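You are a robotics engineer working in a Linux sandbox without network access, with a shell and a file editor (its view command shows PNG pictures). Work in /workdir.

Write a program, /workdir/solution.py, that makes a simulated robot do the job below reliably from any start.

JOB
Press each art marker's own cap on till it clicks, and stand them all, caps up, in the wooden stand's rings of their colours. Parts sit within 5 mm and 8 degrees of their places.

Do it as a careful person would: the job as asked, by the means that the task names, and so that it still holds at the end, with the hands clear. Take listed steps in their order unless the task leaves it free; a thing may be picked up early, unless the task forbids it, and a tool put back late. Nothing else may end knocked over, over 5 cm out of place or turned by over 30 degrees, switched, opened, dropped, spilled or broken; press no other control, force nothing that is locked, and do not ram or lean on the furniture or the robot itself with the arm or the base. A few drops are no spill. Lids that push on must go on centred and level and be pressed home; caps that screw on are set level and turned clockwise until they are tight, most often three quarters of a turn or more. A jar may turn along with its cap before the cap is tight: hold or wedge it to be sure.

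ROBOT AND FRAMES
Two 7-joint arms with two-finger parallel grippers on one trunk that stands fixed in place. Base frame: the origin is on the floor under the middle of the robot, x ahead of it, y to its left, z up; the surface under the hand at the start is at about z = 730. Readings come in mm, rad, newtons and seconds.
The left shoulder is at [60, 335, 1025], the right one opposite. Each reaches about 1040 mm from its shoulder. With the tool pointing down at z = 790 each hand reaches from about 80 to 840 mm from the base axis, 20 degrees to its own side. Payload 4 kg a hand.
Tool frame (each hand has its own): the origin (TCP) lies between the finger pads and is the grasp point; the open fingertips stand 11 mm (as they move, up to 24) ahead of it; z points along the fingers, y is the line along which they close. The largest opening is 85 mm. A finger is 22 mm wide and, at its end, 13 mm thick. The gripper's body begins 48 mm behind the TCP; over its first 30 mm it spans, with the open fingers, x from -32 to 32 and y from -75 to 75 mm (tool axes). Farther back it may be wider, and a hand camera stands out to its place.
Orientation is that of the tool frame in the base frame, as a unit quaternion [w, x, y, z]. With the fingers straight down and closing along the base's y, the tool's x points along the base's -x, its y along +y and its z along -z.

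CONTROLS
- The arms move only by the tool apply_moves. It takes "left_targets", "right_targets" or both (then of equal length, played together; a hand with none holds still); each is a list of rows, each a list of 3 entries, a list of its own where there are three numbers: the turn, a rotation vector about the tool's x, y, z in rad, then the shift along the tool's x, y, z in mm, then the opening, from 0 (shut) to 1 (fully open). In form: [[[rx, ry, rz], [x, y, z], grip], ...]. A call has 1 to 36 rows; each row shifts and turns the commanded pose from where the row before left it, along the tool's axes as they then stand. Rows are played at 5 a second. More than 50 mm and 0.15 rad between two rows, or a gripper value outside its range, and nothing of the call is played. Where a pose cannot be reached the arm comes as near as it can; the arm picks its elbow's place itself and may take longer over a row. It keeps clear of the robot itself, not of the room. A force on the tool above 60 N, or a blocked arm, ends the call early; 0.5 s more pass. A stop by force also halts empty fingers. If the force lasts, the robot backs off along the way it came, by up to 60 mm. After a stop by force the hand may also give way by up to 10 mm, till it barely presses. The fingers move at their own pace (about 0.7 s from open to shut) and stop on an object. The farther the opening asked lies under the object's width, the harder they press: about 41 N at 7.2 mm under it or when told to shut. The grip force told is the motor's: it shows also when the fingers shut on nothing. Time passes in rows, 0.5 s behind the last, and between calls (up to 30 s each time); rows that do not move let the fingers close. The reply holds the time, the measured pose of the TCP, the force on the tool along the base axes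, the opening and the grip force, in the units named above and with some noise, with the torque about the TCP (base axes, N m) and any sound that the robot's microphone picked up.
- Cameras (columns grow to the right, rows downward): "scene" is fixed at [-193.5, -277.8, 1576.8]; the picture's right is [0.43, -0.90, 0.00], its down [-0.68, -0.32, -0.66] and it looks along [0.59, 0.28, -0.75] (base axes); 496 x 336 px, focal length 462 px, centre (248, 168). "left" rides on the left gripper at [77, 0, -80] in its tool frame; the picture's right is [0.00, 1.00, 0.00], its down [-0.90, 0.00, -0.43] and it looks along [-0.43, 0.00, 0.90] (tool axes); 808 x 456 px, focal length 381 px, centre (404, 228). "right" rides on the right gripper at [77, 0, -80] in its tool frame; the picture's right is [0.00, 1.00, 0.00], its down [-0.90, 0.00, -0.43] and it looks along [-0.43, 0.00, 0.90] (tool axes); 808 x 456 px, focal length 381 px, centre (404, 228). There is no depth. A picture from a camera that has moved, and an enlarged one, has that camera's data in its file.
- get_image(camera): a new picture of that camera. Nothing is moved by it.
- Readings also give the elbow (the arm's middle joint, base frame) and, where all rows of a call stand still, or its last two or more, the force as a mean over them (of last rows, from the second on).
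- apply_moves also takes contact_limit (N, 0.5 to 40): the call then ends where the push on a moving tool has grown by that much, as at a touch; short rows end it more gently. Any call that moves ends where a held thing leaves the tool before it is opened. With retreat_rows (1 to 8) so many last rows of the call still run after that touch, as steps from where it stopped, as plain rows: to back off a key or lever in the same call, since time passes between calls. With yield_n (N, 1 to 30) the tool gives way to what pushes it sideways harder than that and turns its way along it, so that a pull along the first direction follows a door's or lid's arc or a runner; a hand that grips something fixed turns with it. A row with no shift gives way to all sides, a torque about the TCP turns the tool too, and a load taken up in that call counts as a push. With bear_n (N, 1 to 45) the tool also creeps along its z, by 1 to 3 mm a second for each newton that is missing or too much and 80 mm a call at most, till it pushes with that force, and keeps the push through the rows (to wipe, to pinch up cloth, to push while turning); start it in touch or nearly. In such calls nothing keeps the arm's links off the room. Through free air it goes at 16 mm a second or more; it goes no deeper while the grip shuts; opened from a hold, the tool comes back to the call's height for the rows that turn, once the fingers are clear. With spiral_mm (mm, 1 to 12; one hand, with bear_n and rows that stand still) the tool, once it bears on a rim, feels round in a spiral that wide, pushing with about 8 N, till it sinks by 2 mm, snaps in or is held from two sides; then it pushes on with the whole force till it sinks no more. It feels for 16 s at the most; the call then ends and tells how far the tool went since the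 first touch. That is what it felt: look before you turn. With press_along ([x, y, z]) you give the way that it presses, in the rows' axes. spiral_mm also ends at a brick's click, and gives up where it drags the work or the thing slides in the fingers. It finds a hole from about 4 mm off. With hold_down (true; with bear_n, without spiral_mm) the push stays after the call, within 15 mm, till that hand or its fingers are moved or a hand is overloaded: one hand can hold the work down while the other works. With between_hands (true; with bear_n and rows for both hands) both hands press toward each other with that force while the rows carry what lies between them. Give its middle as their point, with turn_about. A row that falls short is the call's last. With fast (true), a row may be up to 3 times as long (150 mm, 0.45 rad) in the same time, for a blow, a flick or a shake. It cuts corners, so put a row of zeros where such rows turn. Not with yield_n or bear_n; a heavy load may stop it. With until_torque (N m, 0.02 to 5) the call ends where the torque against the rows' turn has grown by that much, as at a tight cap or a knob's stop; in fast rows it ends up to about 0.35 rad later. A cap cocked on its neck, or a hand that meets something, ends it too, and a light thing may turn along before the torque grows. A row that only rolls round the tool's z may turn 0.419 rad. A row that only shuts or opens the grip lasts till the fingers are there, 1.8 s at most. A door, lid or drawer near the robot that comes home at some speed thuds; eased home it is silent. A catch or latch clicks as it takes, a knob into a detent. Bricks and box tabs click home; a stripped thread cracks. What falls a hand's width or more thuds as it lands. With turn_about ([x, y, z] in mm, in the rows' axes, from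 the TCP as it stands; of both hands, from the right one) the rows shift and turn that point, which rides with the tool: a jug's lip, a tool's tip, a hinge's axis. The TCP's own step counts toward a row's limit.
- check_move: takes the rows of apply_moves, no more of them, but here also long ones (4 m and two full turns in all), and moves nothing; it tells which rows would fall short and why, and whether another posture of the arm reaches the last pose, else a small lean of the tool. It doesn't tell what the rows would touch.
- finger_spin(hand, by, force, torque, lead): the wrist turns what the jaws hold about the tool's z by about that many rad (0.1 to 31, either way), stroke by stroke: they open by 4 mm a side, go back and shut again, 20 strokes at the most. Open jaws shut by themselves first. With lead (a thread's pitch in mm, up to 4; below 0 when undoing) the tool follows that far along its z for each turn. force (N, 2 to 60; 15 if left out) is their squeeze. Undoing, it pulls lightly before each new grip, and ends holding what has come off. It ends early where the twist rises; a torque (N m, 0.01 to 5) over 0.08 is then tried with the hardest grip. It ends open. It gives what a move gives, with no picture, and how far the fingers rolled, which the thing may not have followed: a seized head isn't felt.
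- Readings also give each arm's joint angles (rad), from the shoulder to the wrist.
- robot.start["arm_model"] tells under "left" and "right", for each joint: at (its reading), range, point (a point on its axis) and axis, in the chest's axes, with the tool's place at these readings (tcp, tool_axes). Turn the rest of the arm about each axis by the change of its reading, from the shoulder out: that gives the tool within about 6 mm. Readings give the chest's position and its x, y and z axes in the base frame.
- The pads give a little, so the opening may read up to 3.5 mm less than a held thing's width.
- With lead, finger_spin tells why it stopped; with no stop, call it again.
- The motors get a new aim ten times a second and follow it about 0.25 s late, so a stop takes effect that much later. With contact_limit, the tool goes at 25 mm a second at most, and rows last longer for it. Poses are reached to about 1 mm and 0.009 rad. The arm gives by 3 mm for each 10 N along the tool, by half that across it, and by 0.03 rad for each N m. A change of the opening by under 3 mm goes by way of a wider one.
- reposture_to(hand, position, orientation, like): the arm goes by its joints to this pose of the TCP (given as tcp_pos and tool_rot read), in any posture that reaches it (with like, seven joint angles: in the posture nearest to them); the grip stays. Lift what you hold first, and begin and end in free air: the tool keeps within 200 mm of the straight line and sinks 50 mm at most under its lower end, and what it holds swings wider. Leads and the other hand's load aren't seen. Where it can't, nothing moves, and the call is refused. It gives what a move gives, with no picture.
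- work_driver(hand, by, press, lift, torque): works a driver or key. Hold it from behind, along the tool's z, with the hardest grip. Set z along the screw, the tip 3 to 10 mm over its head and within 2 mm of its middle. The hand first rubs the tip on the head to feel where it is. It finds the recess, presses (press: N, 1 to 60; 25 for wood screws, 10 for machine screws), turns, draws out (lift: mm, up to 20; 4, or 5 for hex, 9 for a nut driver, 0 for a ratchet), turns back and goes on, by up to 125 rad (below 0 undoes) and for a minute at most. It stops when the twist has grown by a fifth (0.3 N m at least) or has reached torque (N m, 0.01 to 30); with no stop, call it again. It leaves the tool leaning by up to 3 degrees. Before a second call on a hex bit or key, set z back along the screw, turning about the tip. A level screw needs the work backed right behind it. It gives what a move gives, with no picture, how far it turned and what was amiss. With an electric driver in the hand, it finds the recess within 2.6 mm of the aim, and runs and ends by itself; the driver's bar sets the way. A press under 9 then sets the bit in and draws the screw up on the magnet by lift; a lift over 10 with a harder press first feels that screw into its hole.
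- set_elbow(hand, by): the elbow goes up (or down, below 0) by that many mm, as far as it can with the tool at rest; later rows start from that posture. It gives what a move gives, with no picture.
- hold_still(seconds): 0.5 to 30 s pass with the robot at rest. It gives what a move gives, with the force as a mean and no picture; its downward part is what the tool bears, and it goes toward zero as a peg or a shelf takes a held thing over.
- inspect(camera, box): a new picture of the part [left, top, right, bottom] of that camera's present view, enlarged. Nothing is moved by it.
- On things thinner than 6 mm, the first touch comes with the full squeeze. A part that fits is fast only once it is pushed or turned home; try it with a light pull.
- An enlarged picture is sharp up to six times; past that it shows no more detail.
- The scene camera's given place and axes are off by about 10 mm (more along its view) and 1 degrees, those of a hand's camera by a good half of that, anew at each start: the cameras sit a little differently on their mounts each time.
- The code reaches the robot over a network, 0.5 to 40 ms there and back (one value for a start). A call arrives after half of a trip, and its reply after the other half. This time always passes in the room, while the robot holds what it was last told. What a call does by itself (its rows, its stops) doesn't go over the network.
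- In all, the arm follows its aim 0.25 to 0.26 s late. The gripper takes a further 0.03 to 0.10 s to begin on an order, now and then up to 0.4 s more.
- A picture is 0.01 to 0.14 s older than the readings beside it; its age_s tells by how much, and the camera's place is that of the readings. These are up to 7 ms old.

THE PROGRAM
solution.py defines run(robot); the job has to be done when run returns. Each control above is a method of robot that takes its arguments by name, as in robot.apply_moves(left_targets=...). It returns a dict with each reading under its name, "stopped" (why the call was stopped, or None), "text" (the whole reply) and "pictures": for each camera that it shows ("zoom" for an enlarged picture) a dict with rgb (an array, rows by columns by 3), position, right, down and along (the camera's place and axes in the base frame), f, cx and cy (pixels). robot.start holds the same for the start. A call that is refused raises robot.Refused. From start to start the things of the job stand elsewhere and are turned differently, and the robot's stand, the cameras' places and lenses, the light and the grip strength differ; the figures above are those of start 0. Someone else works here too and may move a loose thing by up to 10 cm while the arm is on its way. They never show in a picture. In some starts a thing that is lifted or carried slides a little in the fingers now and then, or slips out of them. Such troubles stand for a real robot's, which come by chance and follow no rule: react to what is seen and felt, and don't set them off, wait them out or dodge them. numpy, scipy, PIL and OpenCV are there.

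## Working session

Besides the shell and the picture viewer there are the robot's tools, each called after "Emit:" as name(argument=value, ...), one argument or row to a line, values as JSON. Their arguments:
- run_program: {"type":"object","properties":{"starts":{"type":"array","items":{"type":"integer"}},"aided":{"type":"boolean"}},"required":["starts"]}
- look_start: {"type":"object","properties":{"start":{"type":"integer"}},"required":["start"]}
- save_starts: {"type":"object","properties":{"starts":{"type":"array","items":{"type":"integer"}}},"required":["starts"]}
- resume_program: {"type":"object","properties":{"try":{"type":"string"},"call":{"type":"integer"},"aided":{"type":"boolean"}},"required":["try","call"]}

Start 0 reads:
t: 0.0
left_tcp_pos: [528.3, 126.3, 1024.3]
left_tool_rot: [0.0, 0.0, 1.0, 0.0]
left_force: [-0.3, -0.1, -0.7]
left_wrist_torque: [0.01, -0.03, -0.01]
left_width: 85.2
left_grip_force: 0.1
left_joint angles: [0.072, 0.574, -0.611, 1.244, 0.321, 1.417, 2.487]
left_elbow: [286.9, 319.1, 1379.3]
right_tcp_pos: [476.8, -261.3, 1054.9]
right_tool_rot: [0.001, 0.0, 1.0, 0.0]
right_force: [0.4, -0.4, -0.7]
right_wrist_torque: [-0.03, -0.03, 0.02]
right_width: 85.4
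right_grip_force: 0.2
right_joint angles: [-0.614, 0.597, -1.344, 1.477, 0.581, 1.522, 2.426]
right_elbow: [242.7, -472.3, 1376.9]
chest position: [0.0, 0.2, 1024.8]
chest axes: [[1.0, 0.0004, 0.0], [-0.0004, 1.0, 0.0], [0.0, 0.0, 1.0]]
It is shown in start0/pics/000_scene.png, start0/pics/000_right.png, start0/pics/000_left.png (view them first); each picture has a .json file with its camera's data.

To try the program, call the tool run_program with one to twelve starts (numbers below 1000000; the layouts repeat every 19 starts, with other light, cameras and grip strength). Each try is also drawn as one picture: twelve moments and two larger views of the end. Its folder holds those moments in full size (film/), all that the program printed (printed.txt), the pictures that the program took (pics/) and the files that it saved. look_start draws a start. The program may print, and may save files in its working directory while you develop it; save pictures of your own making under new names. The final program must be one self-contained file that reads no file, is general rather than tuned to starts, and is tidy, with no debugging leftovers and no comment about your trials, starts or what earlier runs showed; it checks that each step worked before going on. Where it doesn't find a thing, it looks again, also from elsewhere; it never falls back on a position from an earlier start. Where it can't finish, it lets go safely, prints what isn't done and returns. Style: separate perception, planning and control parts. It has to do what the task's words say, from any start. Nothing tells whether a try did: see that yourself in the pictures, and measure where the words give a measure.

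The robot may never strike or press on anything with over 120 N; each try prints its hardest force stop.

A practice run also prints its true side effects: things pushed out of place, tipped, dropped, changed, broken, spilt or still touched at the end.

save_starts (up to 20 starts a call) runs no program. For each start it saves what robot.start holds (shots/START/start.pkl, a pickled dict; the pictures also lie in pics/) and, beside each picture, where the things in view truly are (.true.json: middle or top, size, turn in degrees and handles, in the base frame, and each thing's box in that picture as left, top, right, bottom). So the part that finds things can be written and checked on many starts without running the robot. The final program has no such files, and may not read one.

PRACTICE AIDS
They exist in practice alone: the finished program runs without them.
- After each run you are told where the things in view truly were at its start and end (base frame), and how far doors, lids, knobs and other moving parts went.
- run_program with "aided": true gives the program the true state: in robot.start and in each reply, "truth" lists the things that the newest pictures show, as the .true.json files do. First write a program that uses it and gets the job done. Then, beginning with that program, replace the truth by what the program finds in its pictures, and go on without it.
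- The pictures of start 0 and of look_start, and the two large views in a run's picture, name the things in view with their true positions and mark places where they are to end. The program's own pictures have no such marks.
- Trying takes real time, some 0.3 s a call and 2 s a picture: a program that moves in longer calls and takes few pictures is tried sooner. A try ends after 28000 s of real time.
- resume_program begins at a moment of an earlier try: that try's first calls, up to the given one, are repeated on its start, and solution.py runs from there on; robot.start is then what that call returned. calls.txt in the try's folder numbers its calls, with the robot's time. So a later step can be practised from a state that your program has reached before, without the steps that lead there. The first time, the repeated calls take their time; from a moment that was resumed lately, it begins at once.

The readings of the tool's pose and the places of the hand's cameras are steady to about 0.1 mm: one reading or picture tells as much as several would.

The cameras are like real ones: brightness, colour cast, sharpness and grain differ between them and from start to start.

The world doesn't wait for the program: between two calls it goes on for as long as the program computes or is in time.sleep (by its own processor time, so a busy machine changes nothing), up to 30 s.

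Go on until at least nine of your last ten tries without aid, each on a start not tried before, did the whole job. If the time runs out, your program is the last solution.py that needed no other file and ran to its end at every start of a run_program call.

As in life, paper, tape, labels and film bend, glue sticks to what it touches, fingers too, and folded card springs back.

```bash
cd /workdir; ls -laR . | head -50; cat start0/pics/*.json; nproc; free -g; python3 -V
```

```text
.:
total 16
drwxr-xr-x  4 agent agent 4096 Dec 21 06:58 .
drwxr-xr-x 22 root  root  4096 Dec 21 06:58 ..
drwxr-xr-x  2 agent agent 4096 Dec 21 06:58 pics
drwxr-xr-x  3 agent agent 4096 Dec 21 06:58 start0

./pics:
total 8
drwxr-xr-x 2 agent agent 4096 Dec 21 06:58 .
drwxr-xr-x 4 agent agent 4096 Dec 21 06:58 ..

./start0:
total 12
drwxr-xr-x 3 agent agent 4096 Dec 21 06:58 .
drwxr-xr-x 4 agent agent 4096 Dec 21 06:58 ..
drwxr-xr-x 2 agent agent 4096 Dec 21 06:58 pics

./start0/pics:
total 1208
drwxr-xr-x 2 agent agent   4096 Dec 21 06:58 .
drwxr-xr-x 3 agent agent   4096 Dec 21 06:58 ..
-rw-r--r-- 1 agent agent    192 Jan  1  1970 000_left.json
-rw-r--r-- 1 agent agent 464096 Jan  1  1970 000_left.png
-rw-r--r-- 1 agent agent    194 Jan  1  1970 000_right.json
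-rw-r--r-- 1 agent agent 468699 Jan  1  1970 000_right.png
-rw-r--r-- 1 agent agent    198 Jan  1  1970 000_scene.json
-rw-r--r-- 1 agent agent 276227 Jan  1  1970 000_scene.png
{"position": [452.4, 126.2, 1105.0], "right": [-0.0013, 1.0, -0.0004], "down": [0.903, 0.0013, 0.4296], "along": [0.4296, 0.0002, -0.903], "f": 381.4, "cx": 404.0, "cy": 228.0, "age_s": 0.028}{"position": [399.3, -261.1, 1134.6], "right": [-0.001, 1.0, -0.0001], "down": [0.9025, 0.0011, 0.4307], "along": [0.4307, 0.0003, -0.9025], "f": 381.4, "cx": 404.0, "cy": 228.0, "age_s": 0.027}{"position": [-193.5, -277.8, 1576.8], "right": [0.4259, -0.9048, 0.0], "down": [-0.6826, -0.3213, -0.6564], "along": [0.5939, 0.2796, -0.7544], "f": 461.6, "cx": 248.0, "cy": 168.0, "age_s": 0.039}2
               total        used        free      shared  buff/cache   available
Mem:               3           0           3           0           0           3
Swap:              0           0           0
Python 3.13.15
```

View /workdir/start0/pics/000_scene.png

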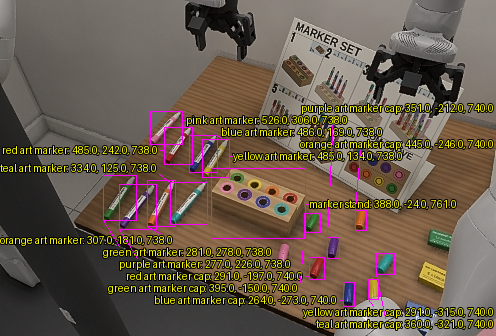

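View /workdir/start0/pics/000_right.png

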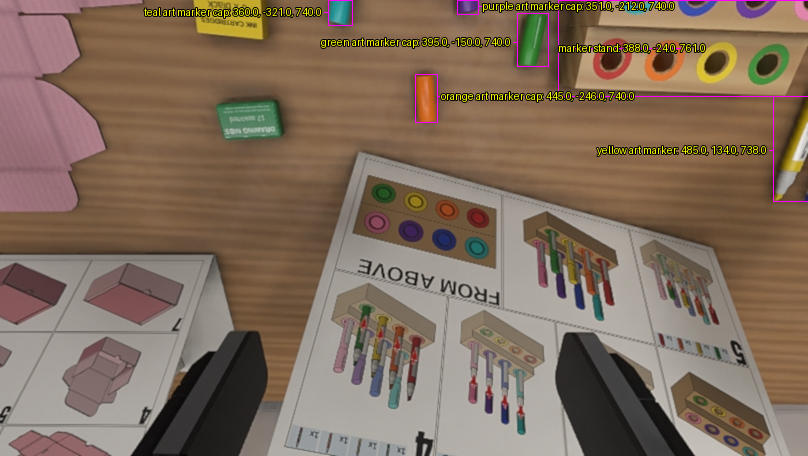

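View /workdir/start0/pics/000_left.png

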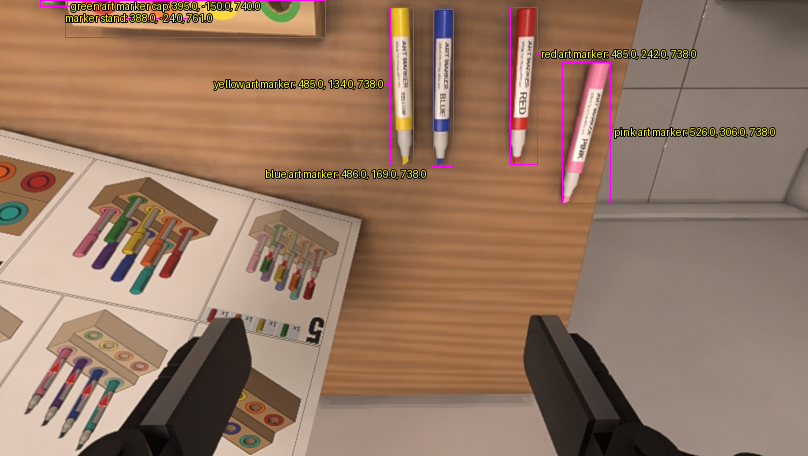

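Emit:
save_starts(
  starts=[0,1,2,3,4,5,6,7,8,9,10,11,12,13,14,15,16,17,18],
)

```text
shots/0: start.pkl, pics/000_scene.true.json, pics/000_right.true.json, pics/000_left.true.json
shots/1: start.pkl, pics/000_scene.true.json, pics/000_right.true.json, pics/000_left.true.json
shots/2: start.pkl, pics/000_scene.true.json, pics/000_right.true.json, pics/000_left.true.json
shots/3: start.pkl, pics/000_scene.true.json, pics/000_right.true.json, pics/000_left.true.json
shots/4: start.pkl, pics/000_scene.true.json, pics/000_right.true.json, pics/000_left.true.json
shots/5: start.pkl, pics/000_scene.true.json, pics/000_right.true.json, pics/000_left.true.json
shots/6: start.pkl, pics/000_scene.true.json, pics/000_right.true.json, pics/000_left.true.json
shots/7: start.pkl, pics/000_scene.true.json, pics/000_right.true.json, pics/000_left.true.json
shots/8: start.pkl, pics/000_scene.true.json, pics/000_right.true.json, pics/000_left.true.json
shots/9: start.pkl, pics/000_scene.true.json, pics/000_right.true.json, pics/000_left.true.json
shots/10: start.pkl, pics/000_scene.true.json, pics/000_right.true.json, pics/000_left.true.json
shots/11: start.pkl, pics/000_scene.true.json, pics/000_right.true.json, pics/000_left.true.json
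shots/12: start.pkl, pics/000_scene.true.json, pics/000_right.true.json, pics/000_left.true.json
shots/13: start.pkl, pics/000_scene.true.json, pics/000_right.true.json, pics/000_left.true.json
shots/14: start.pkl, pics/000_scene.true.json, pics/000_right.true.json, pics/000_left.true.json
shots/15: start.pkl, pics/000_scene.true.json, pics/000_right.true.json, pics/000_left.true.json
shots/16: start.pkl, pics/000_scene.true.json, pics/000_right.true.json, pics/000_left.true.json
shots/17: start.pkl, pics/000_scene.true.json, pics/000_right.true.json, pics/000_left.true.json
shots/18: start.pkl, pics/000_scene.true.json, pics/000_right.true.json, pics/000_left.true.json
```

```bash
cd /workdir; ls -R shots/0; cat shots/0/pics/000_scene.true.json; echo; python3 -c "
import pickle
d=pickle.load(open('shots/0/start.pkl','rb'))
for k,v in d.items():
    if k=='pictures':
        for c,p in v.items(): print(c,{a:(b if a!='rgb' else b.shape) for a,b in p.items()})
    else: print(k,repr(v))
"
```

```text
shots/0:
pics
start.pkl

shots/0/pics:
000_left.json
000_left.png
000_left.true.json
000_right.json
000_right.png
000_right.true.json
000_scene.json
000_scene.png
000_scene.true.json
{"time_s": 0.0, "things": [{"name": "marker stand", "centre": [388.0, -24.0, 761.0], "size": [184.0, 96.0, 62.0], "yaw": 88.0, "tilt": 0, "foot_top_z": [730.0, 792.0], "box": [211, 168, 305, 238]}, {"name": "red art marker", "centre": [485.0, 242.0, 738.0], "size": [15.0, 15.0, 134.0], "yaw": -87.0, "tilt": 90, "foot_top_z": [730.0, 745.0], "box": [164, 127, 192, 164]}, {"name": "orange art marker", "centre": [307.0, 181.0, 738.0], "size": [15.0, 15.0, 134.0], "yaw": -82.0, "tilt": 90, "foot_top_z": [730.0, 745.0], "box": [147, 180, 175, 226]}, {"name": "yellow art marker", "centre": [485.0, 134.0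, 738.0], "size": [15.0, 15.0, 134.0], "yaw": -88.0, "tilt": 90, "foot_top_z": [730.0, 745.0], "box": [202, 139, 229, 177]}, {"name": "green art marker", "centre": [281.0, 278.0, 738.0], "size": [15.0, 15.0, 134.0], "yaw": -84.0, "tilt": 90, "foot_top_z": [730.0, 745.0], "box": [103, 175, 136, 220]}, {"name": "teal art marker", "centre": [334.0, 125.0, 738.0], "size": [15.0, 15.0, 134.0], "yaw": -95.0, "tilt": 90, "foot_top_z": [730.0, 745.0], "box": [170, 182, 207, 224]}, {"name": "blue art marker", "centre": [486.0, 169.0, 738.0], "size": [15.0, 15.0, 134.0], "yaw": -89.0, "tilt": 90, "foot_top_z": [730.0, 745.0], "box": [189, 135, 217, 172]}, {"name": "purple art marker", "centre": [277.0, 226.0, 738.0], "size": [15.0, 15.0, 134.0], "yaw": -90.0, "tilt": 90, "foot_top_z": [730.0, 745.0], "box": [119, 184, 156, 229]}, {"name": "pink art marker", "centre": [526.0, 306.0, 738.0], "size": [15.0, 15.0, 134.0], "yaw": -93.0, "tilt": 90, "foot_top_z": [730.0, 745.0], "box": [150, 111, 182, 144]}, {"name": "red art marker cap", "centre": [291.0, -197.0, 740.0], "size": [18.0, 19.0, 42.0], "yaw": 88.0, "tilt": 90, "foot_top_z": [730.0, 749.0], "box": [309, 257, 324, 279]}, {"name": "orange art marker cap", "centre": [445.0, -246.0, 740.0], "size": [18.0, 19.0, 42.0], "yaw": 96.0, "tilt": 90, "foot_top_z": [730.0, 749.0], "box": [355, 210, 366, 230]}, {"name": "yellow art marker cap", "centre": [291.0, -315.0, 740.0], "size": [18.0, 19.0, 42.0], "yaw": 102.0, "tilt": 90, "foot_top_z": [730.0, 749.0], "box": [368, 279, 378, 299]}, {"name": "green art marker cap", "centre": [395.0, -150.0, 740.0], "size": [18.0, 19.0, 42.0], "yaw": 85.0, "tilt": 90, "foot_top_z": [730.0, 749.0], "box": [304, 213, 320, 232]}, {"name": "teal art marker cap", "centre": [360.0, -321.0, 740.0], "size":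 [18.0, 19.0, 42.0], "yaw": 77.0, "tilt": 90, "foot_top_z": [730.0, 749.0], "box": [376, 253, 394, 274]}, {"name": "blue art marker cap", "centre": [264.0, -273.0, 740.0], "size": [18.0, 19.0, 42.0], "yaw": 101.0, "tilt": 90, "foot_top_z": [730.0, 749.0], "box": [343, 282, 354, 306]}, {"name": "purple art marker cap", "centre": [351.0, -212.0, 740.0], "size": [18.0, 19.0, 42.0], "yaw": 97.0, "tilt": 90, "foot_top_z": [730.0, 749.0], "box": [327, 237, 339, 258]}]}
stopped None
text 't: 0.0\nleft_tcp_pos: [528.3, 126.3, 1024.3]\nleft_tool_rot: [0.0, 0.0, 1.0, 0.0]\nleft_force: [-0.3, -0.1, -0.7]\nleft_wrist_torque: [0.01, -0.03, -0.01]\nleft_width: 85.2\nleft_grip_force: 0.1\nleft_joint angles: [0.072, 0.574, -0.611, 1.244, 0.321, 1.417, 2.487]\nleft_elbow: [286.9, 319.1, 1379.3]\nright_tcp_pos: [476.8, -261.3, 1054.9]\nright_tool_rot: [0.001, 0.0, 1.0, 0.0]\nright_force: [0.4, -0.4, -0.7]\nright_wrist_torque: [-0.03, -0.03, 0.02]\nright_width: 85.4\nright_grip_force: 0.2\nright_joint angles: [-0.614, 0.597, -1.344, 1.477, 0.581, 1.522, 2.426]\nright_elbow: [242.7, -472.3, 1376.9]\nchest position: [0.0, 0.2, 1024.8]\nchest axes: [[1.0, 0.0004, 0.0], [-0.0004, 1.0, 0.0], [0.0, 0.0, 1.0]]'
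t 0.0
left_tcp_pos [528.3, 126.3, 1024.3]
left_tool_rot [0.0, 0.0, 1.0, 0.0]
left_force [-0.3, -0.1, -0.7]
left_wrist_torque [0.01, -0.03, -0.01]
left_width 85.2
left_grip_force 0.1
left_joint angles [0.072, 0.574, -0.611, 1.244, 0.321, 1.417, 2.487]
left_elbow [286.9, 319.1, 1379.3]
right_tcp_pos [476.8, -261.3, 1054.9]
right_tool_rot [0.001, 0.0, 1.0, 0.0]
right_force [0.4, -0.4, -0.7]
right_wrist_torque [-0.03, -0.03, 0.02]
right_width 85.4
right_grip_force 0.2
right_joint angles [-0.614, 0.597, -1.344, 1.477, 0.581, 1.522, 2.426]
right_elbow [242.7, -472.3, 1376.9]
chest position [0.0, 0.2, 1024.8]
chest axes [[1.0, 0.0004, 0.0], [-0.0004, 1.0, 0.0], [0.0, 0.0, 1.0]]
scene {'position': array([-193.5, -277.8, 1576.8]), 'right': array([ 0.4259, -0.9048,  0.    ]), 'down': array([-0.6826, -0.3213, -0.6564]), 'along': array([ 0.5939,  0.2796, -0.7544]), 'f': 461.6, 'cx': 248.0, 'cy': 168.0, 'age_s': 0.039, 'rgb': (336, 496, 3)}
right {'position': array([ 399.3, -261.1, 1134.6]), 'right': array([-1.e-03,  1.e+00, -1.e-04]), 'down': array([0.9025, 0.0011, 0.4307]), 'along': array([ 4.307e-01,  3.000e-04, -9.025e-01]), 'f': 381.4, 'cx': 404.0, 'cy': 228.0, 'age_s': 0.027, 'rgb': (456, 808, 3)}
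left {'position': array([ 452.4,  126.2, 1105. ]), 'right': array([-1.3e-03,  1.0e+00, -4.0e-04]), 'down': array([0.903 , 0.0013, 0.4296]), 'along': array([ 4.296e-01,  2.000e-04, -9.030e-01]), 'f': 381.4, 'cx': 404.0, 'cy': 228.0, 'age_s': 0.028, 'rgb': (456, 808, 3)}
arm_model {'left': {'at': [0.07191, 0.57474, -0.61034, 1.24459, 0.32062, 1.41703, 2.48779], 'range': [[-3.05433, 3.05433], [-2.19911, 2.19911], [-3.05433, 3.05433], [0.03491, 2.53073], [-3.05433, 3.05433], [-2.04204, 2.04204], [-3.05433, 3.05433]], 'point': [[60.0, 330.0, -128.4], [60.4, 335.4, 0.0], [174.9, 333.5, 176.6], [285.5, 320.3, 355.2], [445.6, 190.1, 325.2], [528.6, 126.3, 309.0], [528.5, 126.2, 141.6]], 'axis': [[0.0, 0.0, -1.0], [0.0718, 0.9974, 0.0], [0.5422, -0.039, 0.8394], [0.5387, 0.7828, -0.3115], [0.7846, -0.6008, -0.1531], [0.6079, 0.794, 0.0], [0.0, 0.0, -1.0]], 'slides': [False, False, False, False, False, False, False], 'tcp': [528.5, 126.1, -0.5], 'tool_axes': [[-1.0, -0.0004, 0.0], [-0.0004, 1.0, -0.0001], [0.0, 0.0, -1.0]]}, 'right': {'at': [-0.61505, 0.59708, -1.3446, 1.47707, 0.58085, 1.52175, 2.42566], 'range': [[-3.05433, 3.05433], [-2.19911, 2.19911], [-3.05433, 3.05433], [0.03491, 2.53073], [-3.05433, 3.05433], [-2.04204, 2.04204], [-3.05433, 3.05433]], 'point': [[60.0, -330.0, -128.4], [56.9, -334.4, 0.0], [149.8, -407.8, 174.0], [243.1, -471.9, 351.5], [396.8, -331.2, 344.9], [476.5, -261.6, 339.8], [476.5, -261.4, 172.4]], 'axis': [[0.0, 0.0, 1.0], [0.577, 0.8168, 0.0], [-0.4592, 0.3244, -0.827], [-0.5289, 0.6482, 0.5479], [-0.7536, -0.6555, 0.0481], [-0.6563, 0.7545, -0.0003], [-0.0009, -0.0003, 1.0]], 'slides': [False, False, False, False, False, False, False], 'tcp': [476.7, -261.4, 30.3], 'tool_axes': [[-1.0, 0.0, -0.0009], [0.0, 1.0, 0.0003], [0.0009, 0.0003, -1.0]]}}
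```

```bash
cd /workdir; mkdir -p dev; python3 -c "
from PIL import Image
import numpy as np
for g,ids in enumerate([range(0,9),range(9,19)]):
    ids=list(ids)
    W=Image.new('RGB',(496*3,336*((len(ids)+2)//3)))
    for k,i in enumerate(ids):
        W.paste(Image.open(f'shots/{i}/pics/000_scene.png'),(496*(k%3),336*(k//3)))
    W.save(f'dev/scenes{g}.png')
"
```

```text
(no output)
```

View /workdir/dev/scenes0.png

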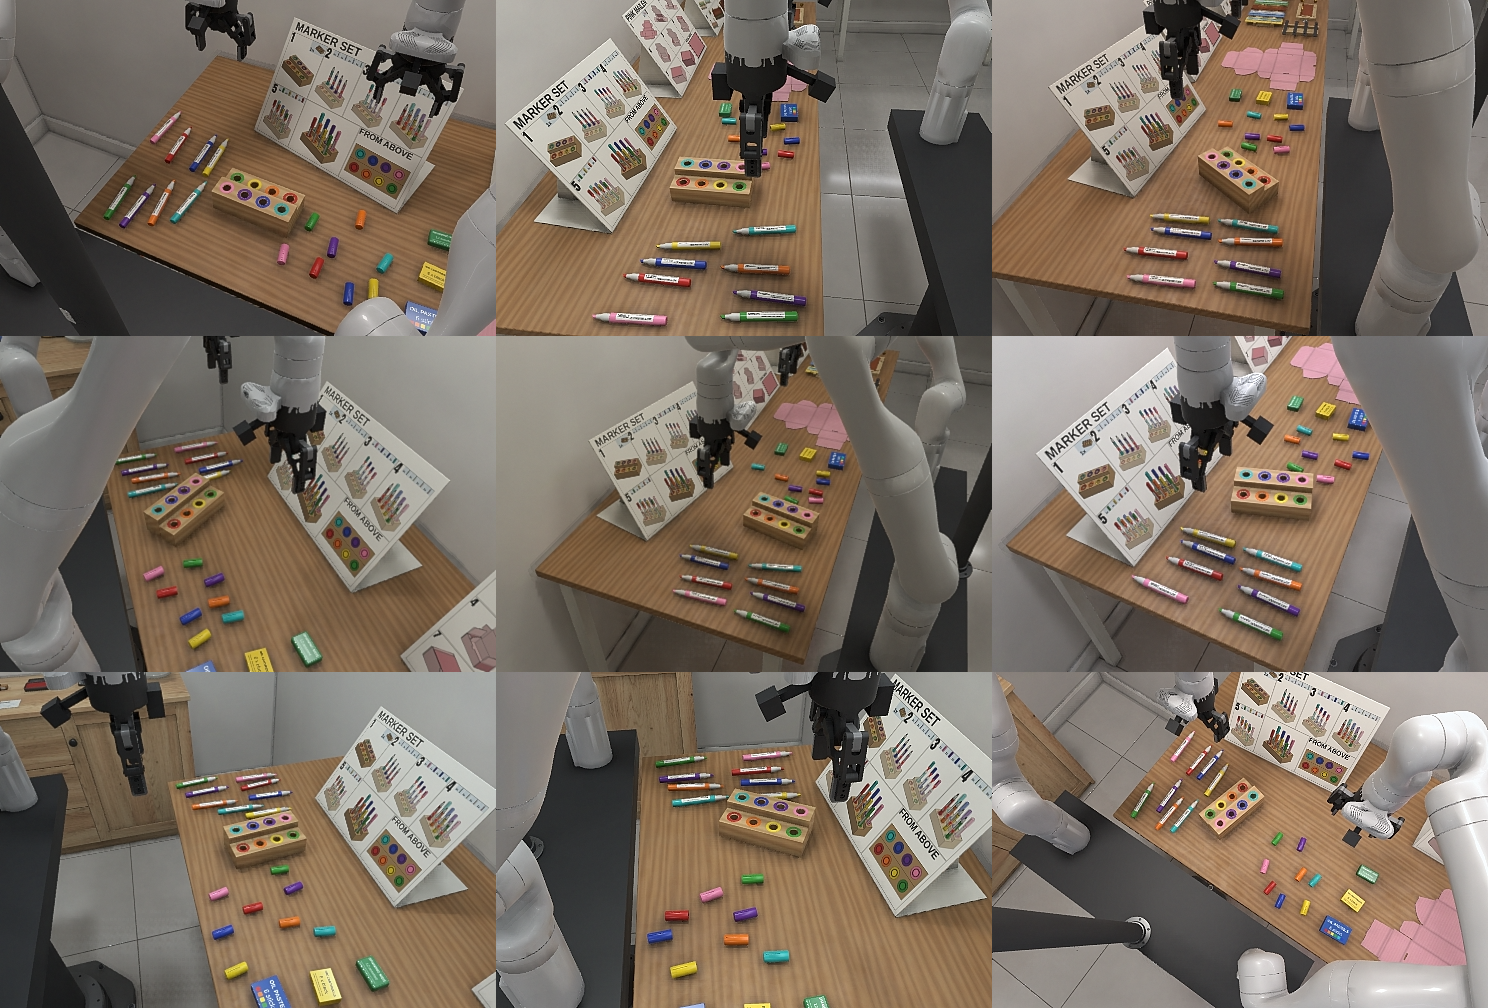

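View /workdir/dev/scenes1.png

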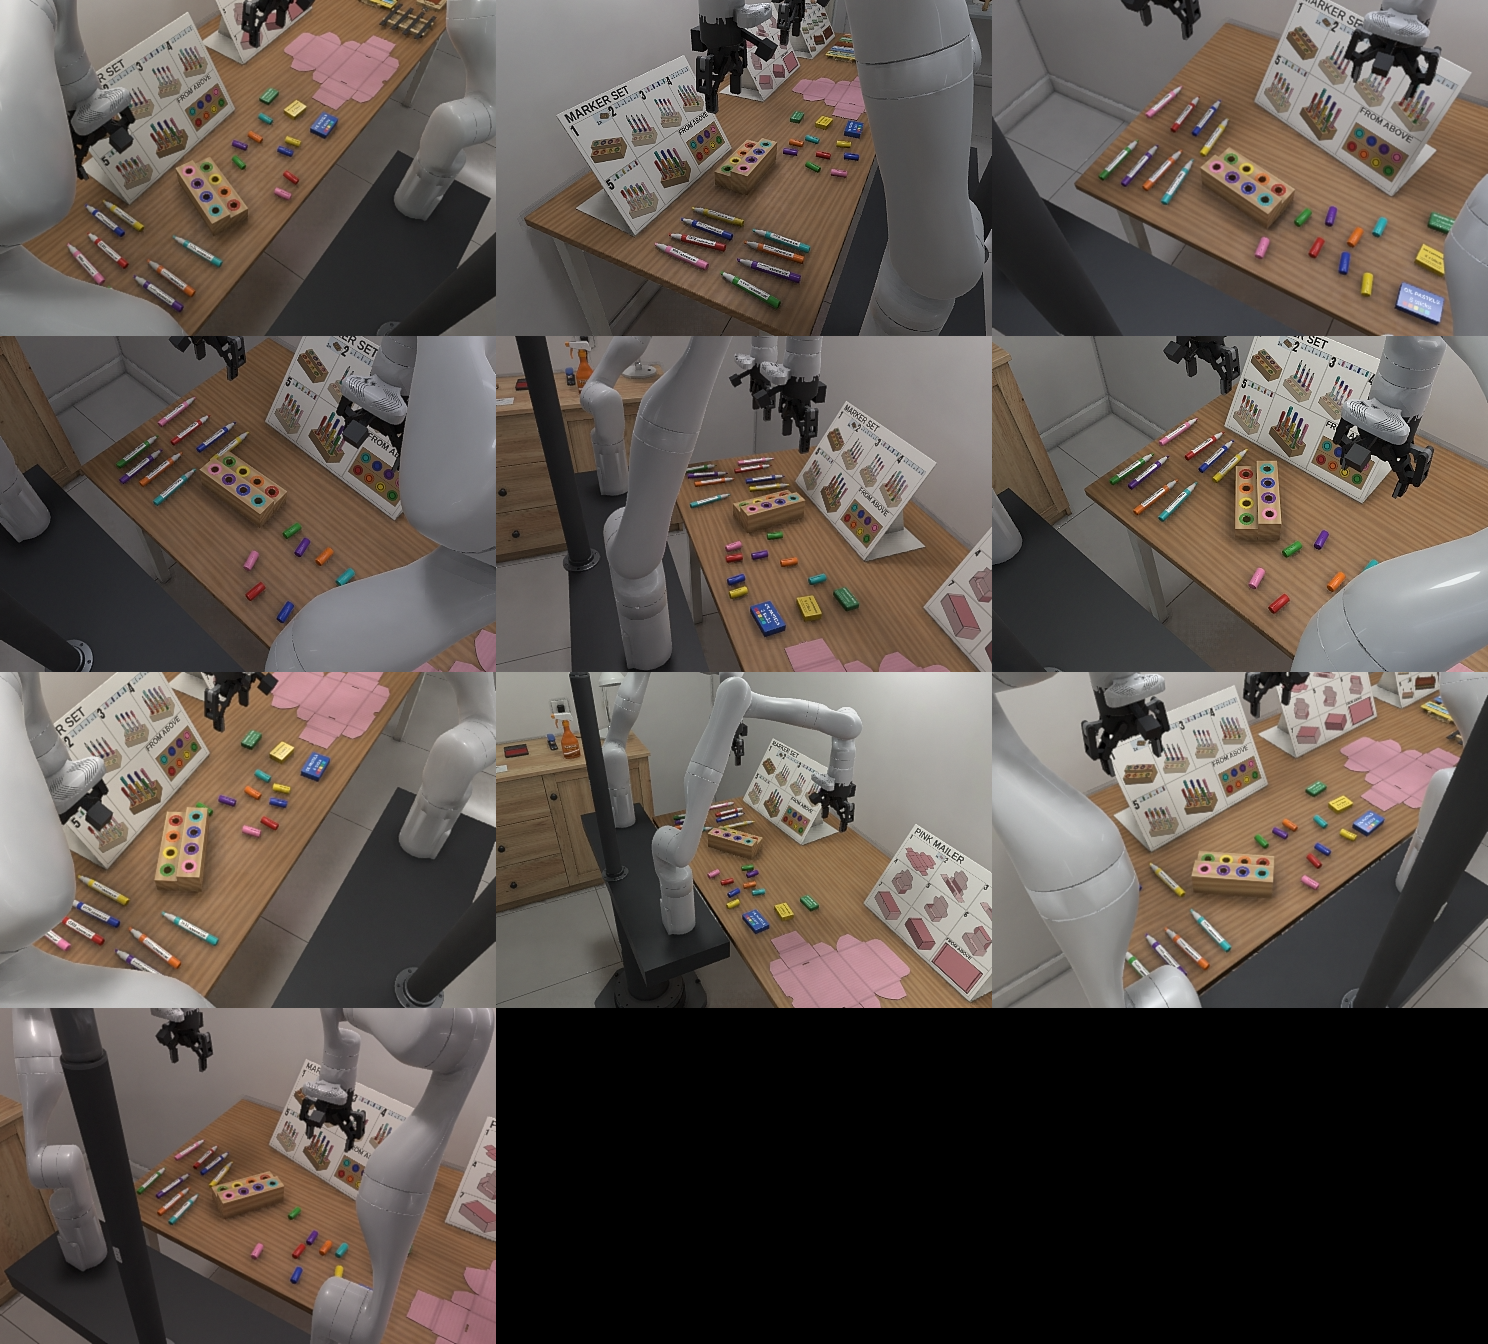

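```bash
cd /workdir; python3 -c "
import json,pickle,glob
import numpy as np
for i in range(19):
    T={}
    for f in glob.glob(f'shots/{i}/pics/*.true.json'):
        for t in json.load(open(f))['things']: T[t['name']]=t
    d=pickle.load(open(f'shots/{i}/start.pkl','rb'))
    s=T.get('marker stand')
    print(i,'stand',s['centre'],s['yaw'],s['size'],s['foot_top_z'],'L',d['left_tcp_pos'],d['left_tool_rot'],'R',d['right_tcp_pos'],d['right_tool_rot'],d['chest position'],[round(p['f']) for p in d['pictures'].values()])
    print('   M',' '.join(f\"{n.split()[0][:3]}({t['centre'][0]:.0f},{t['centre'][1]:.0f},{t['yaw']:.0f})\" for n,t in T.items() if n.endswith('art marker')))
    print('   C',' '.join(f\"{n.split()[0][:3]}({t['centre'][0]:.0f},{t['centre'][1]:.0f},{t['yaw']:.0f})\" for n,t in T.items() if n.endswith('cap')))
    o=[n for n in T if not n.endswith('cap') and not n.endswith('art marker') and n!='marker stand']
    if o: print(o)
"
```

```text
0 stand [388.0, -24.0, 761.0] 88.0 [184.0, 96.0, 62.0] [730.0, 792.0] L [528.3, 126.3, 1024.3] [0.0, 0.0, 1.0, 0.0] R [476.8, -261.3, 1054.9] [0.001, 0.0, 1.0, 0.0] [0.0, 0.2, 1024.8] [462, 381, 381]
   M red(485,242,-87) ora(307,181,-82) yel(485,134,-88) gre(281,278,-84) tea(334,125,-95) blu(486,169,-89) pur(277,226,-90) pin(526,306,-93)
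   C red(291,-197,88) ora(445,-246,96) yel(291,-315,102) gre(395,-150,85) tea(360,-321,77) blu(264,-273,101) pur(351,-212,97)
1 stand [633.0, -52.0, 761.0] 179.0 [184.0, 96.0, 62.0] [730.0, 792.0] L [502.2, 207.3, 1051.3] [0.0, 0.0, 1.0, 0.0] R [483.3, -248.3, 1024.8] [0.0, 0.0, 1.0, 0.0] [0.1, 0.1, 1024.6] [412, 381, 381]
   M red(695,216,-91) ora(511,171,-87) yel(653,129,-83) gre(493,273,-83) tea(502,69,-80) blu(674,175,-89) pur(479,231,-92) pin(719,302,-87)
   C red(468,-206,84) ora(610,-266,91) yel(498,-334,107) gre(616,-153,86) tea(643,-354,92) blu(456,-269,102) pur(539,-209,96)
2 stand [376.0, -1.0, 761.0] -37.0 [184.0, 96.0, 62.0] [730.0, 792.0] L [447.3, 106.8, 1059.3] [0.0, 0.0, 1.0, 0.0] R [410.4, -208.0, 1090.1] [0.0, 0.0, 1.0, 0.0] [0.1, -0.1, 1024.7] [393, 381, 381]
   M red(499,240,-86) ora(314,176,-81) yel(479,141,-85) gre(299,288,-90) tea(327,132,-91) blu(464,180,-88) pur(309,242,-92) pin(465,301,-86)
   C red(308,-200,88) ora(460,-247,97) yel(304,-315,105) gre(372,-149,79) tea(385,-310,81) blu(252,-268,103) pur(372,-198,96)
3 stand [353.0, 8.0, 761.0] 32.0 [184.0, 96.0, 62.0] [730.0, 792.0] L [507.9, 193.1, 1011.6] [0.0, 0.0, 1.0, 0.0] R [497.1, -219.6, 1002.7] [0.0, 0.0, 1.0, 0.0] [-0.0, 0.2, 1024.9] [395, 381, 381]
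   M red(473,223,-90) ora(314,183,-96) yel(453,131,-84) gre(272,292,-92) tea(295,134,-90) blu(501,169,-88) pur(293,232,-92) pin(460,289,-92)
   C red(252,-203,84) ora(345,-264,82) yel(285,-328,106) gre(324,-147,77) tea(360,-307,82) blu(283,-276,102) pur(353,-208,96)
4 stand [401.0, 14.0, 761.0] 170.0 [184.0, 96.0, 62.0] [730.0, 792.0] L [505.5, 199.2, 1014.9] [0.0, 0.0, 1.0, 0.0] R [479.8, -255.2, 1057.3] [0.0, 0.0, 1.0, 0.0] [-0.0, 0.0, 1025.0] [462, 381, 381]
   M red(511,275,-83) ora(358,228,-86) yel(535,173,-87) gre(348,334,-92) tea(367,169,-74) blu(544,215,-87) pur(330,269,-90) pin(506,324,-85)
   C red(344,-174,91) ora(464,-208,92) yel(347,-277,103) gre(403,-106,77) tea(553,-237,98) blu(336,-234,103) pur(408,-169,98)
5 stand [482.0, -27.0, 761.0] -164.0 [184.0, 96.0, 62.0] [730.0, 792.0] L [509.4, 189.0, 1022.6] [0.001, 0.0, 1.0, 0.0] R [409.3, -209.4, 1095.7] [0.0, 0.0, 1.0, 0.0] [-0.0, 0.0, 1024.9] [419, 381, 381]
   M red(561,220,-88) ora(404,177,-85) yel(572,136,-85) gre(401,285,-90) tea(419,131,-89) blu(554,171,-90) pur(389,225,-92) pin(601,294,-91)
   C red(360,-215,87) ora(515,-257,92) yel(396,-320,105) gre(468,-152,79) tea(497,-308,84) blu(326,-268,100) pur(449,-216,96)
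6 stand [680.0, -34.0, 761.0] 5.0 [184.0, 96.0, 62.0] [730.0, 792.0] L [418.8, 189.8, 1092.1] [0.0, 0.0, 1.0, 0.0] R [421.3, -184.3, 1087.4] [0.001, 0.0, 1.0, 0.0] [-0.0, 0.0, 1024.6] [375, 381, 381]
   M red(757,236,-82) ora(598,172,-92) yel(735,94,-90) gre(569,301,-83) tea(665,131,-92) blu(767,172,-92) pur(590,243,-86) pin(754,277,-91)
   C red(596,-216,92) ora(658,-272,86) yel(525,-346,100) gre(689,-125,86) tea(718,-312,80) blu(520,-258,98) pur(699,-188,102)
7 stand [456.0, 6.0, 761.0] -28.0 [184.0, 96.0, 62.0] [730.0, 792.0] L [437.6, 141.4, 1063.7] [0.0, -0.001, 1.0, 0.0] R [480.0, -255.4, 1075.1] [0.001, 0.0, 1.0, 0.0] [-0.2, -0.1, 1024.8] [462, 381, 381]
   M red(473,227,-90) ora(313,180,-94) yel(491,119,-92) gre(283,294,-83) tea(322,127,-86) blu(490,176,-95) pur(292,221,-89) pin(509,290,-87)
   C red(255,-201,85) ora(356,-267,84) yel(263,-313,98) gre(405,-132,86) tea(418,-308,86) blu(225,-242,96) pur(379,-215,99)
8 stand [405.0, -16.0, 761.0] 166.0 [184.0, 96.0, 62.0] [730.0, 792.0] L [449.8, 95.9, 1030.9] [0.0, 0.0, 1.0, 0.0] R [438.9, -320.4, 1048.0] [0.0, 0.0, 1.0, 0.0] [0.1, -0.1, 1024.8] [335, 381, 381]
   M red(494,173,-91) ora(289,140,-92) yel(466,84,-87) gre(277,238,-82) tea(308,95,-92) blu(500,133,-93) pur(337,177,-88) pin(504,248,-88)
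   C red(265,-248,83) ora(351,-304,86) yel(275,-365,103) gre(406,-186,87) tea(360,-348,80) blu(250,-294,98) pur(433,-257,100)
9 stand [461.0, -36.0, 761.0] -20.0 [184.0, 96.0, 62.0] [730.0, 792.0] L [522.3, 149.9, 1037.3] [0.0, 0.0, 1.0, 0.0] R [475.4, -263.3, 1086.0] [0.001, 0.0, 1.0, 0.0] [-0.0, -0.1, 1024.7] [401, 381, 381]
   M red(559,218,-90) ora(399,176,-87) yel(600,135,-88) gre(421,276,-92) tea(396,93,-83) blu(625,171,-89) pur(396,217,-85) pin(572,270,-94)
   C red(340,-209,85) ora(497,-261,91) yel(405,-313,102) gre(477,-163,77) tea(516,-336,89) blu(402,-271,101) pur(513,-212,103)
10 stand [485.0, -61.0, 761.0] 88.0 [184.0, 96.0, 62.0] [730.0, 792.0] L [438.8, 137.3, 1044.5] [0.0, 0.0, 1.0, 0.0] R [464.2, -283.0, 1046.8] [0.0, 0.0, 1.0, 0.0] [0.0, -0.0, 1024.8] [372, 381, 381]
   M red(468,230,-81) ora(307,182,-87) yel(468,139,-87) gre(314,289,-98) tea(306,145,-90) blu(471,185,-90) pur(299,232,-86) pin(478,278,-92)
   C red(316,-225,93) ora(409,-254,91) yel(277,-311,103) gre(324,-153,71) tea(371,-296,82) blu(240,-253,100) pur(408,-199,102)
11 stand [395.0, 34.0, 761.0] 79.0 [184.0, 96.0, 62.0] [730.0, 792.0] L [477.7, 259.4, 1035.4] [0.0, 0.0, 1.0, 0.0] R [519.0, -160.9, 1034.3] [0.0, 0.0, 1.0, 0.0] [0.0, -0.0, 1025.0] [462, 381, 381]
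   M red(533,281,-87) ora(357,229,-95) yel(502,176,-88) gre(334,336,-92) tea(346,181,-86) blu(548,227,-88) pur(343,283,-90) pin(544,352,-97)
   C red(336,-156,88) ora(396,-217,83) yel(309,-272,102) gre(389,-103,77) tea(443,-254,86) blu(330,-218,102) pur(420,-155,98)
12 stand [455.0, 38.0, 761.0] 92.0 [184.0, 96.0, 62.0] [730.0, 792.0] L [516.2, 169.8, 1002.2] [0.0, 0.0, 1.0, 0.0] R [500.2, -212.7, 1062.1] [0.001, 0.0, 1.0, 0.0] [-0.0, -0.1, 1024.8] [447, 381, 381]
   M red(504,276,-89) ora(367,232,-89) yel(532,158,-89) gre(363,318,-87) tea(355,167,-87) blu(534,209,-90) pur(339,275,-87) pin(523,351,-87)
   C red(292,-154,85) ora(452,-208,89) gre(453,-115,82) tea(444,-270,85) blu(301,-228,100) pur(437,-159,100) pin(336,-100,107)
13 stand [468.0, 54.0, 761.0] -173.0 [184.0, 96.0, 62.0] [730.0, 792.0] L [497.8, 218.6, 990.3] [0.0, -0.001, 1.0, 0.0] R [437.8, -140.1, 1072.8] [0.0, 0.0, 1.0, 0.0] [0.1, 0.1, 1024.8] [462, 381, 381]
   M red(520,330,-88) ora(370,282,-91) yel(528,198,-94) gre(338,382,-85) tea(328,179,-79) blu(534,251,-92) pur(360,332,-98) pin(548,376,-92)
   C red(313,-103,86) ora(440,-161,87) yel(283,-225,96) gre(447,-47,84) tea(480,-240,94) blu(292,-181,99) pur(379,-112,90)
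14 stand [503.0, -8.0, 761.0] -139.0 [184.0, 96.0, 62.0] [730.0, 792.0] L [523.9, 145.0, 997.3] [0.001, 0.0, 1.0, 0.0] R [483.3, -248.6, 1020.6] [0.0, 0.0, 1.0, 0.0] [0.0, 0.0, 1024.8] [462, 381, 381]
   M red(575,220,-92) ora(375,186,-90) yel(565,124,-85) gre(398,297,-91) tea(400,137,-82) blu(567,171,-85) pur(418,258,-87) pin(569,309,-90)
   C red(341,-198,83) ora(454,-255,88) yel(390,-332,105) gre(460,-141,78) tea(524,-291,90) blu(374,-285,105) pur(521,-175,101)
15 stand [499.0, -22.0, 761.0] 119.0 [184.0, 96.0, 62.0] [730.0, 792.0] L [513.1, 179.1, 1035.9] [0.0, 0.0, 1.0, 0.0] R [494.0, -226.1, 993.9] [0.0, 0.0, 1.0, 0.0] [-0.1, -0.1, 1024.8] [462, 381, 381]
   M red(579,238,-88) ora(420,189,-95) yel(596,144,-87) gre(418,275,-84) tea(385,118,-88) blu(578,195,-84) pur(414,233,-89) pin(629,277,-92)
   C red(378,-198,87) ora(461,-258,83) yel(407,-307,103) gre(534,-152,85) tea(469,-320,84) blu(392,-264,106) pur(501,-203,99)
16 stand [396.0, -19.0, 761.0] 126.0 [184.0, 96.0, 62.0] [730.0, 792.0] L [446.3, 110.9, 1033.6] [0.0, 0.0, 1.0, 0.0] R [563.5, -366.6, 988.3] [0.0, -0.001, 1.0, 0.0] [-0.1, 0.1, 1024.8] [462, 381, 381]
   M red(487,223,-89) ora(298,192,-95) yel(475,111,-93) gre(319,274,-92) tea(305,143,-94) blu(472,182,-87) pur(313,236,-93) pin(473,288,-92)
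   C red(274,-206,85) ora(333,-255,83) yel(242,-318,97) gre(372,-166,77) tea(343,-301,78) blu(268,-269,104) pur(371,-205,95)
17 stand [352.0, -17.0, 761.0] 45.0 [184.0, 96.0, 62.0] [730.0, 792.0] L [439.8, 134.7, 1097.5] [0.0, 0.0, 1.0, 0.0] R [488.8, -237.9, 1055.3] [0.001, 0.0, 1.0, 0.0] [0.1, -0.1, 1024.8] [420, 381, 381]
   M red(496,217,-91) ora(271,180,-83) yel(456,112,-86) gre(286,278,-84) tea(275,116,-88) blu(535,175,-93) pur(285,224,-86) pin(464,280,-94)
   C red(267,-205,83) ora(400,-249,95) yel(274,-341,104) gre(403,-149,85) tea(357,-323,84) blu(281,-251,97) pur(394,-207,102)
18 stand [458.0, 109.0, 761.0] 146.0 [184.0, 96.0, 62.0] [730.0, 792.0] L [486.8, 312.5, 1094.6] [0.001, 0.0, 1.0, 0.0] R [444.4, -117.5, 1037.9] [0.0, 0.0, 1.0, 0.0] [-0.0, 0.0, 1024.8] [462, 381, 381]
   M red(554,329,-87) ora(336,279,-91) yel(507,235,-84) gre(370,395,-85) tea(325,235,-86) blu(542,285,-93) pur(387,325,-96) pin(555,396,-96)
   C red(359,-110,88) ora(407,-163,87) yel(346,-226,107) gre(475,-35,84) tea(421,-201,86) blu(289,-141,97) pur(419,-118,92)
```

Emit:
look_start(
  start=7,
)

```text
t: 0.0
left_tcp_pos: [437.6, 141.4, 1063.7]
left_tool_rot: [0.0, -0.001, 1.0, 0.0]
left_force: [-0.8, 0.2, 1.0]
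left_wrist_torque: [0.0, 0.0, -0.01]
left_width: 85.2
left_grip_force: 0.0
left_joint angles: [-0.009, 0.342, -0.67, 1.463, 0.213, 1.41, 2.475]
left_elbow: [196.9, 338.4, 1423.6]
right_tcp_pos: [480.0, -255.4, 1075.1]
right_tool_rot: [0.001, 0.0, 1.0, 0.0]
right_force: [-0.5, -1.1, -0.3]
right_wrist_torque: [0.0, -0.01, -0.04]
right_width: 85.2
right_grip_force: 0.1
right_joint angles: [-0.557, 0.529, -1.227, 1.41, 0.494, 1.539, 2.505]
right_elbow: [230.9, -445.5, 1389.6]
chest position: [-0.2, -0.1, 1024.8]
chest axes: [[1.0, 0.0004, 0.0], [-0.0004, 1.0, 0.0], [0.0, 0.0, 1.0]]
pictures: runs/002_start7/pics/000_scene.png, runs/002_start7/pics/000_right.png, runs/002_start7/pics/000_left.png
```

View /workdir/runs/002_start7/pics/000_scene.png

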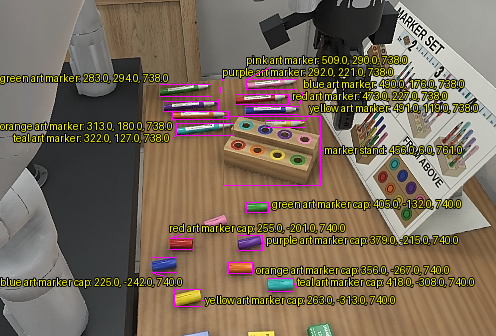

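View /workdir/runs/002_start7/pics/000_left.png

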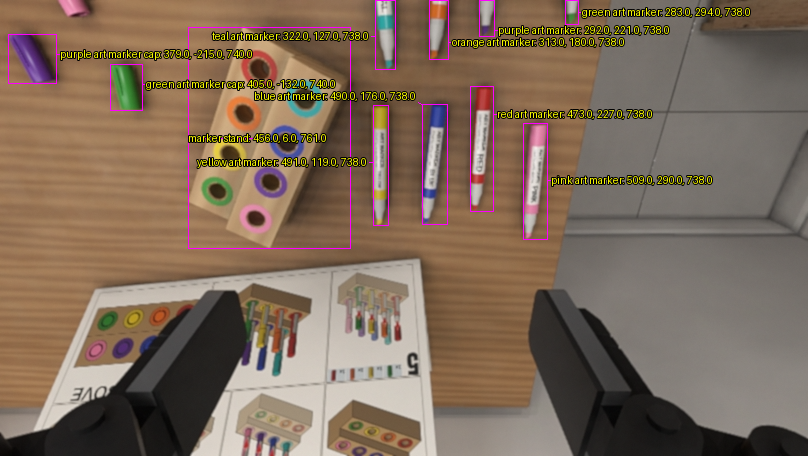

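View /workdir/shots/6/pics/000_left.png

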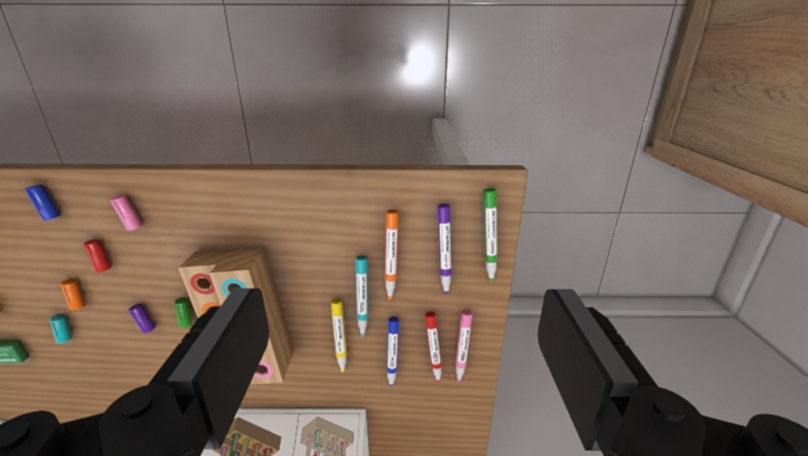

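```bash
cd /workdir; python3 -c "
import json,pickle,glob
import numpy as np
from scipy.spatial.transform import Rotation as R
np.set_printoptions(precision=2,suppress=True)
for i in range(19):
    d=pickle.load(open(f'shots/{i}/start.pkl','rb'))
    for h in ('left','right'):
        q=d[h+'_tool_rot']; Rm=R.from_quat([q[1],q[2],q[3],q[0]]).as_matrix()
        p=d['pictures'][h]
        print(i,h,Rm.T@(p['position']-d[h+'_tcp_pos']),Rm.T@p['right'],Rm.T@p['along'],p['f'],p['rgb'].shape, end=' | ')
    print(d['pictures']['scene']['position'])
"
```

```text
0 left [ 75.9  -0.1 -80.7] [0. 1. 0.] [-0.43  0.    0.9 ] 381.4 (456, 808, 3) | 0 right [ 77.34   0.2  -79.85] [0. 1. 0.] [-0.43  0.    0.9 ] 381.4 (456, 808, 3) | [-193.5 -277.8 1576.8]
1 left [ 76.9   0.8 -80.5] [ 0.  1. -0.] [-0.43  0.    0.9 ] 381.4 (456, 808, 3) | 1 right [ 77.2  -0.4 -79.6] [ 0.  1. -0.] [-0.43  0.    0.9 ] 381.4 (456, 808, 3) | [ 444.1  710.1 1411.9]
2 left [ 76.7  -0.7 -80.4] [ 0.  1. -0.] [-0.43  0.    0.9 ] 381.4 (456, 808, 3) | 2 right [ 77.2   0.4 -79.2] [ 0.  1. -0.] [-0.43  0.    0.9 ] 381.4 (456, 808, 3) | [ 234.2  695.3 1369.9]
3 left [ 78.    0.4 -80.6] [0. 1. 0.] [-0.43  0.    0.9 ] 381.4 (456, 808, 3) | 3 right [ 76.4  -0.7 -79.5] [0. 1. 0.] [-0.43  0.    0.9 ] 381.4 (456, 808, 3) | [ 221.1 -704.9 1440. ]
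4 left [ 76.1   0.  -80.6] [ 0.  1. -0.] [-0.43  0.    0.9 ] 381.4 (456, 808, 3) | 4 right [ 76.9   0.4 -78.9] [ 0.  1. -0.] [-0.43  0.    0.9 ] 381.4 (456, 808, 3) | [ 158.7  965.8 1588.1]
5 left [ 76.04   0.2  -80.85] [ 0.  1. -0.] [-0.43  0.    0.9 ] 381.4 (456, 808, 3) | 5 right [ 77.6   0.  -79. ] [ 0.  1. -0.] [-0.43  0.    0.9 ] 381.4 (456, 808, 3) | [ 249.4  628.8 1507.6]
6 left [ 77.4  -0.8 -80.6] [0. 1. 0.] [-0.43  0.    0.9 ] 381.4 (456, 808, 3) | 6 right [ 76.14   0.   -79.45] [ 0.  1. -0.] [-0.43  0.    0.9 ] 381.4 (456, 808, 3) | [ 451.  -691.5 1388.9]
7 left [ 77.     0.85 -80.5 ] [-0.  1. -0.] [-0.43  0.    0.9 ] 381.4 (456, 808, 3) | 7 right [ 77.54  -0.4  -79.46] [ 0.  1. -0.] [-0.43  0.    0.9 ] 381.4 (456, 808, 3) | [ 306.2 -709.8 1413. ]
8 left [ 76.3   0.6 -80.8] [0. 1. 0.] [-0.43 -0.    0.9 ] 381.4 (456, 808, 3) | 8 right [ 77.5  -0.1 -79. ] [0. 1. 0.] [-0.43 -0.    0.9 ] 381.4 (456, 808, 3) | [ 105.6 -240.8 1736.4]
9 left [ 77.4   0.6 -80.5] [ 0.  1. -0.] [-0.43  0.    0.9 ] 381.4 (456, 808, 3) | 9 right [ 76.84  -0.9  -79.55] [-0.  1. -0.] [-0.43  0.    0.9 ] 381.4 (456, 808, 3) | [  49.7  346.5 1609.3]
10 left [ 76.1   0.6 -80.9] [0. 1. 0.] [-0.43 -0.    0.9 ] 381.4 (456, 808, 3) | 10 right [ 77.9   0.1 -79.2] [0. 1. 0.] [-0.43 -0.    0.9 ] 381.4 (456, 808, 3) | [ 128.3  690.3 1320.6]
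11 left [ 76.3  -1.2 -80.5] [ 0.  1. -0.] [-0.43  0.    0.9 ] 381.4 (456, 808, 3) | 11 right [ 76.6   0.7 -79.7] [ 0.  1. -0.] [-0.43  0.    0.9 ] 381.4 (456, 808, 3) | [-126.  -237.4 1567.7]
12 left [ 77.7  -0.8 -80.6] [ 0.  1. -0.] [-0.43  0.    0.9 ] 381.4 (456, 808, 3) | 12 right [ 76.04  -0.2  -79.55] [-0.  1. -0.] [-0.43  0.    0.9 ] 381.4 (456, 808, 3) | [  29.8 -386.5 1613.1]
13 left [ 77.7    0.56 -80.6 ] [-0.  1.  0.] [-0.43 -0.    0.9 ] 381.4 (456, 808, 3) | 13 right [ 76.8  -0.6 -79.7] [0. 1. 0.] [-0.43 -0.    0.9 ] 381.4 (456, 808, 3) | [  30.1 -958.2 1502.6]
14 left [ 77.74   0.5  -80.66] [0. 1. 0.] [-0.43 -0.    0.9 ] 381.4 (456, 808, 3) | 14 right [ 76.5  -0.6 -79.4] [0. 1. 0.] [-0.43 -0.    0.9 ] 381.4 (456, 808, 3) | [ -46.8 -426.7 1575.1]
15 left [ 77.7  -0.1 -80.7] [-0.  1. -0.] [-0.43  0.    0.9 ] 381.4 (456, 808, 3) | 15 right [ 76.2  -0.2 -79.5] [-0.  1. -0.] [-0.43  0.    0.9 ] 381.4 (456, 808, 3) | [  72.   393.5 1617.3]
16 left [ 76.3   0.3 -80.7] [-0.  1.  0.] [-0.43 -0.    0.9 ] 381.4 (456, 808, 3) | 16 right [ 77.7    0.16 -79.6 ] [-0.  1.  0.] [-0.43 -0.    0.9 ] 381.4 (456, 808, 3) | [ -225.7 -1317.5  1723.2]
17 left [ 78.3  -0.5 -80.8] [ 0.  1. -0.] [-0.43  0.    0.9 ] 381.4 (456, 808, 3) | 17 right [ 76.34  -0.2  -79.25] [ 0.  1. -0.] [-0.43  0.    0.9 ] 381.4 (456, 808, 3) | [-150.   364.8 1514.8]
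18 left [ 75.94   0.2  -80.45] [0. 1. 0.] [-0.43 -0.    0.9 ] 381.4 (456, 808, 3) | 18 right [ 77.3   0.2 -79.5] [0. 1. 0.] [-0.43 -0.    0.9 ] 381.4 (456, 808, 3) | [-377.4 -426.  1654.2]
```

```bash
cd /workdir; python3 -c "
from PIL import Image
import numpy as np
for g,ids in enumerate([range(0,10),range(10,19)]):
    ids=list(ids)
    W=Image.new('RGB',(404*4,228*((len(ids)+1)//2)))
    for k,i in enumerate(ids):
        for j,h in enumerate(['right','left']):
            W.paste(Image.open(f'shots/{i}/pics/000_{h}.png').resize((404,228)),(808*(k%2)+404*j,228*(k//2)))
    W.save(f'dev/hands{g}.png')
"
```

```text
(no output)
```

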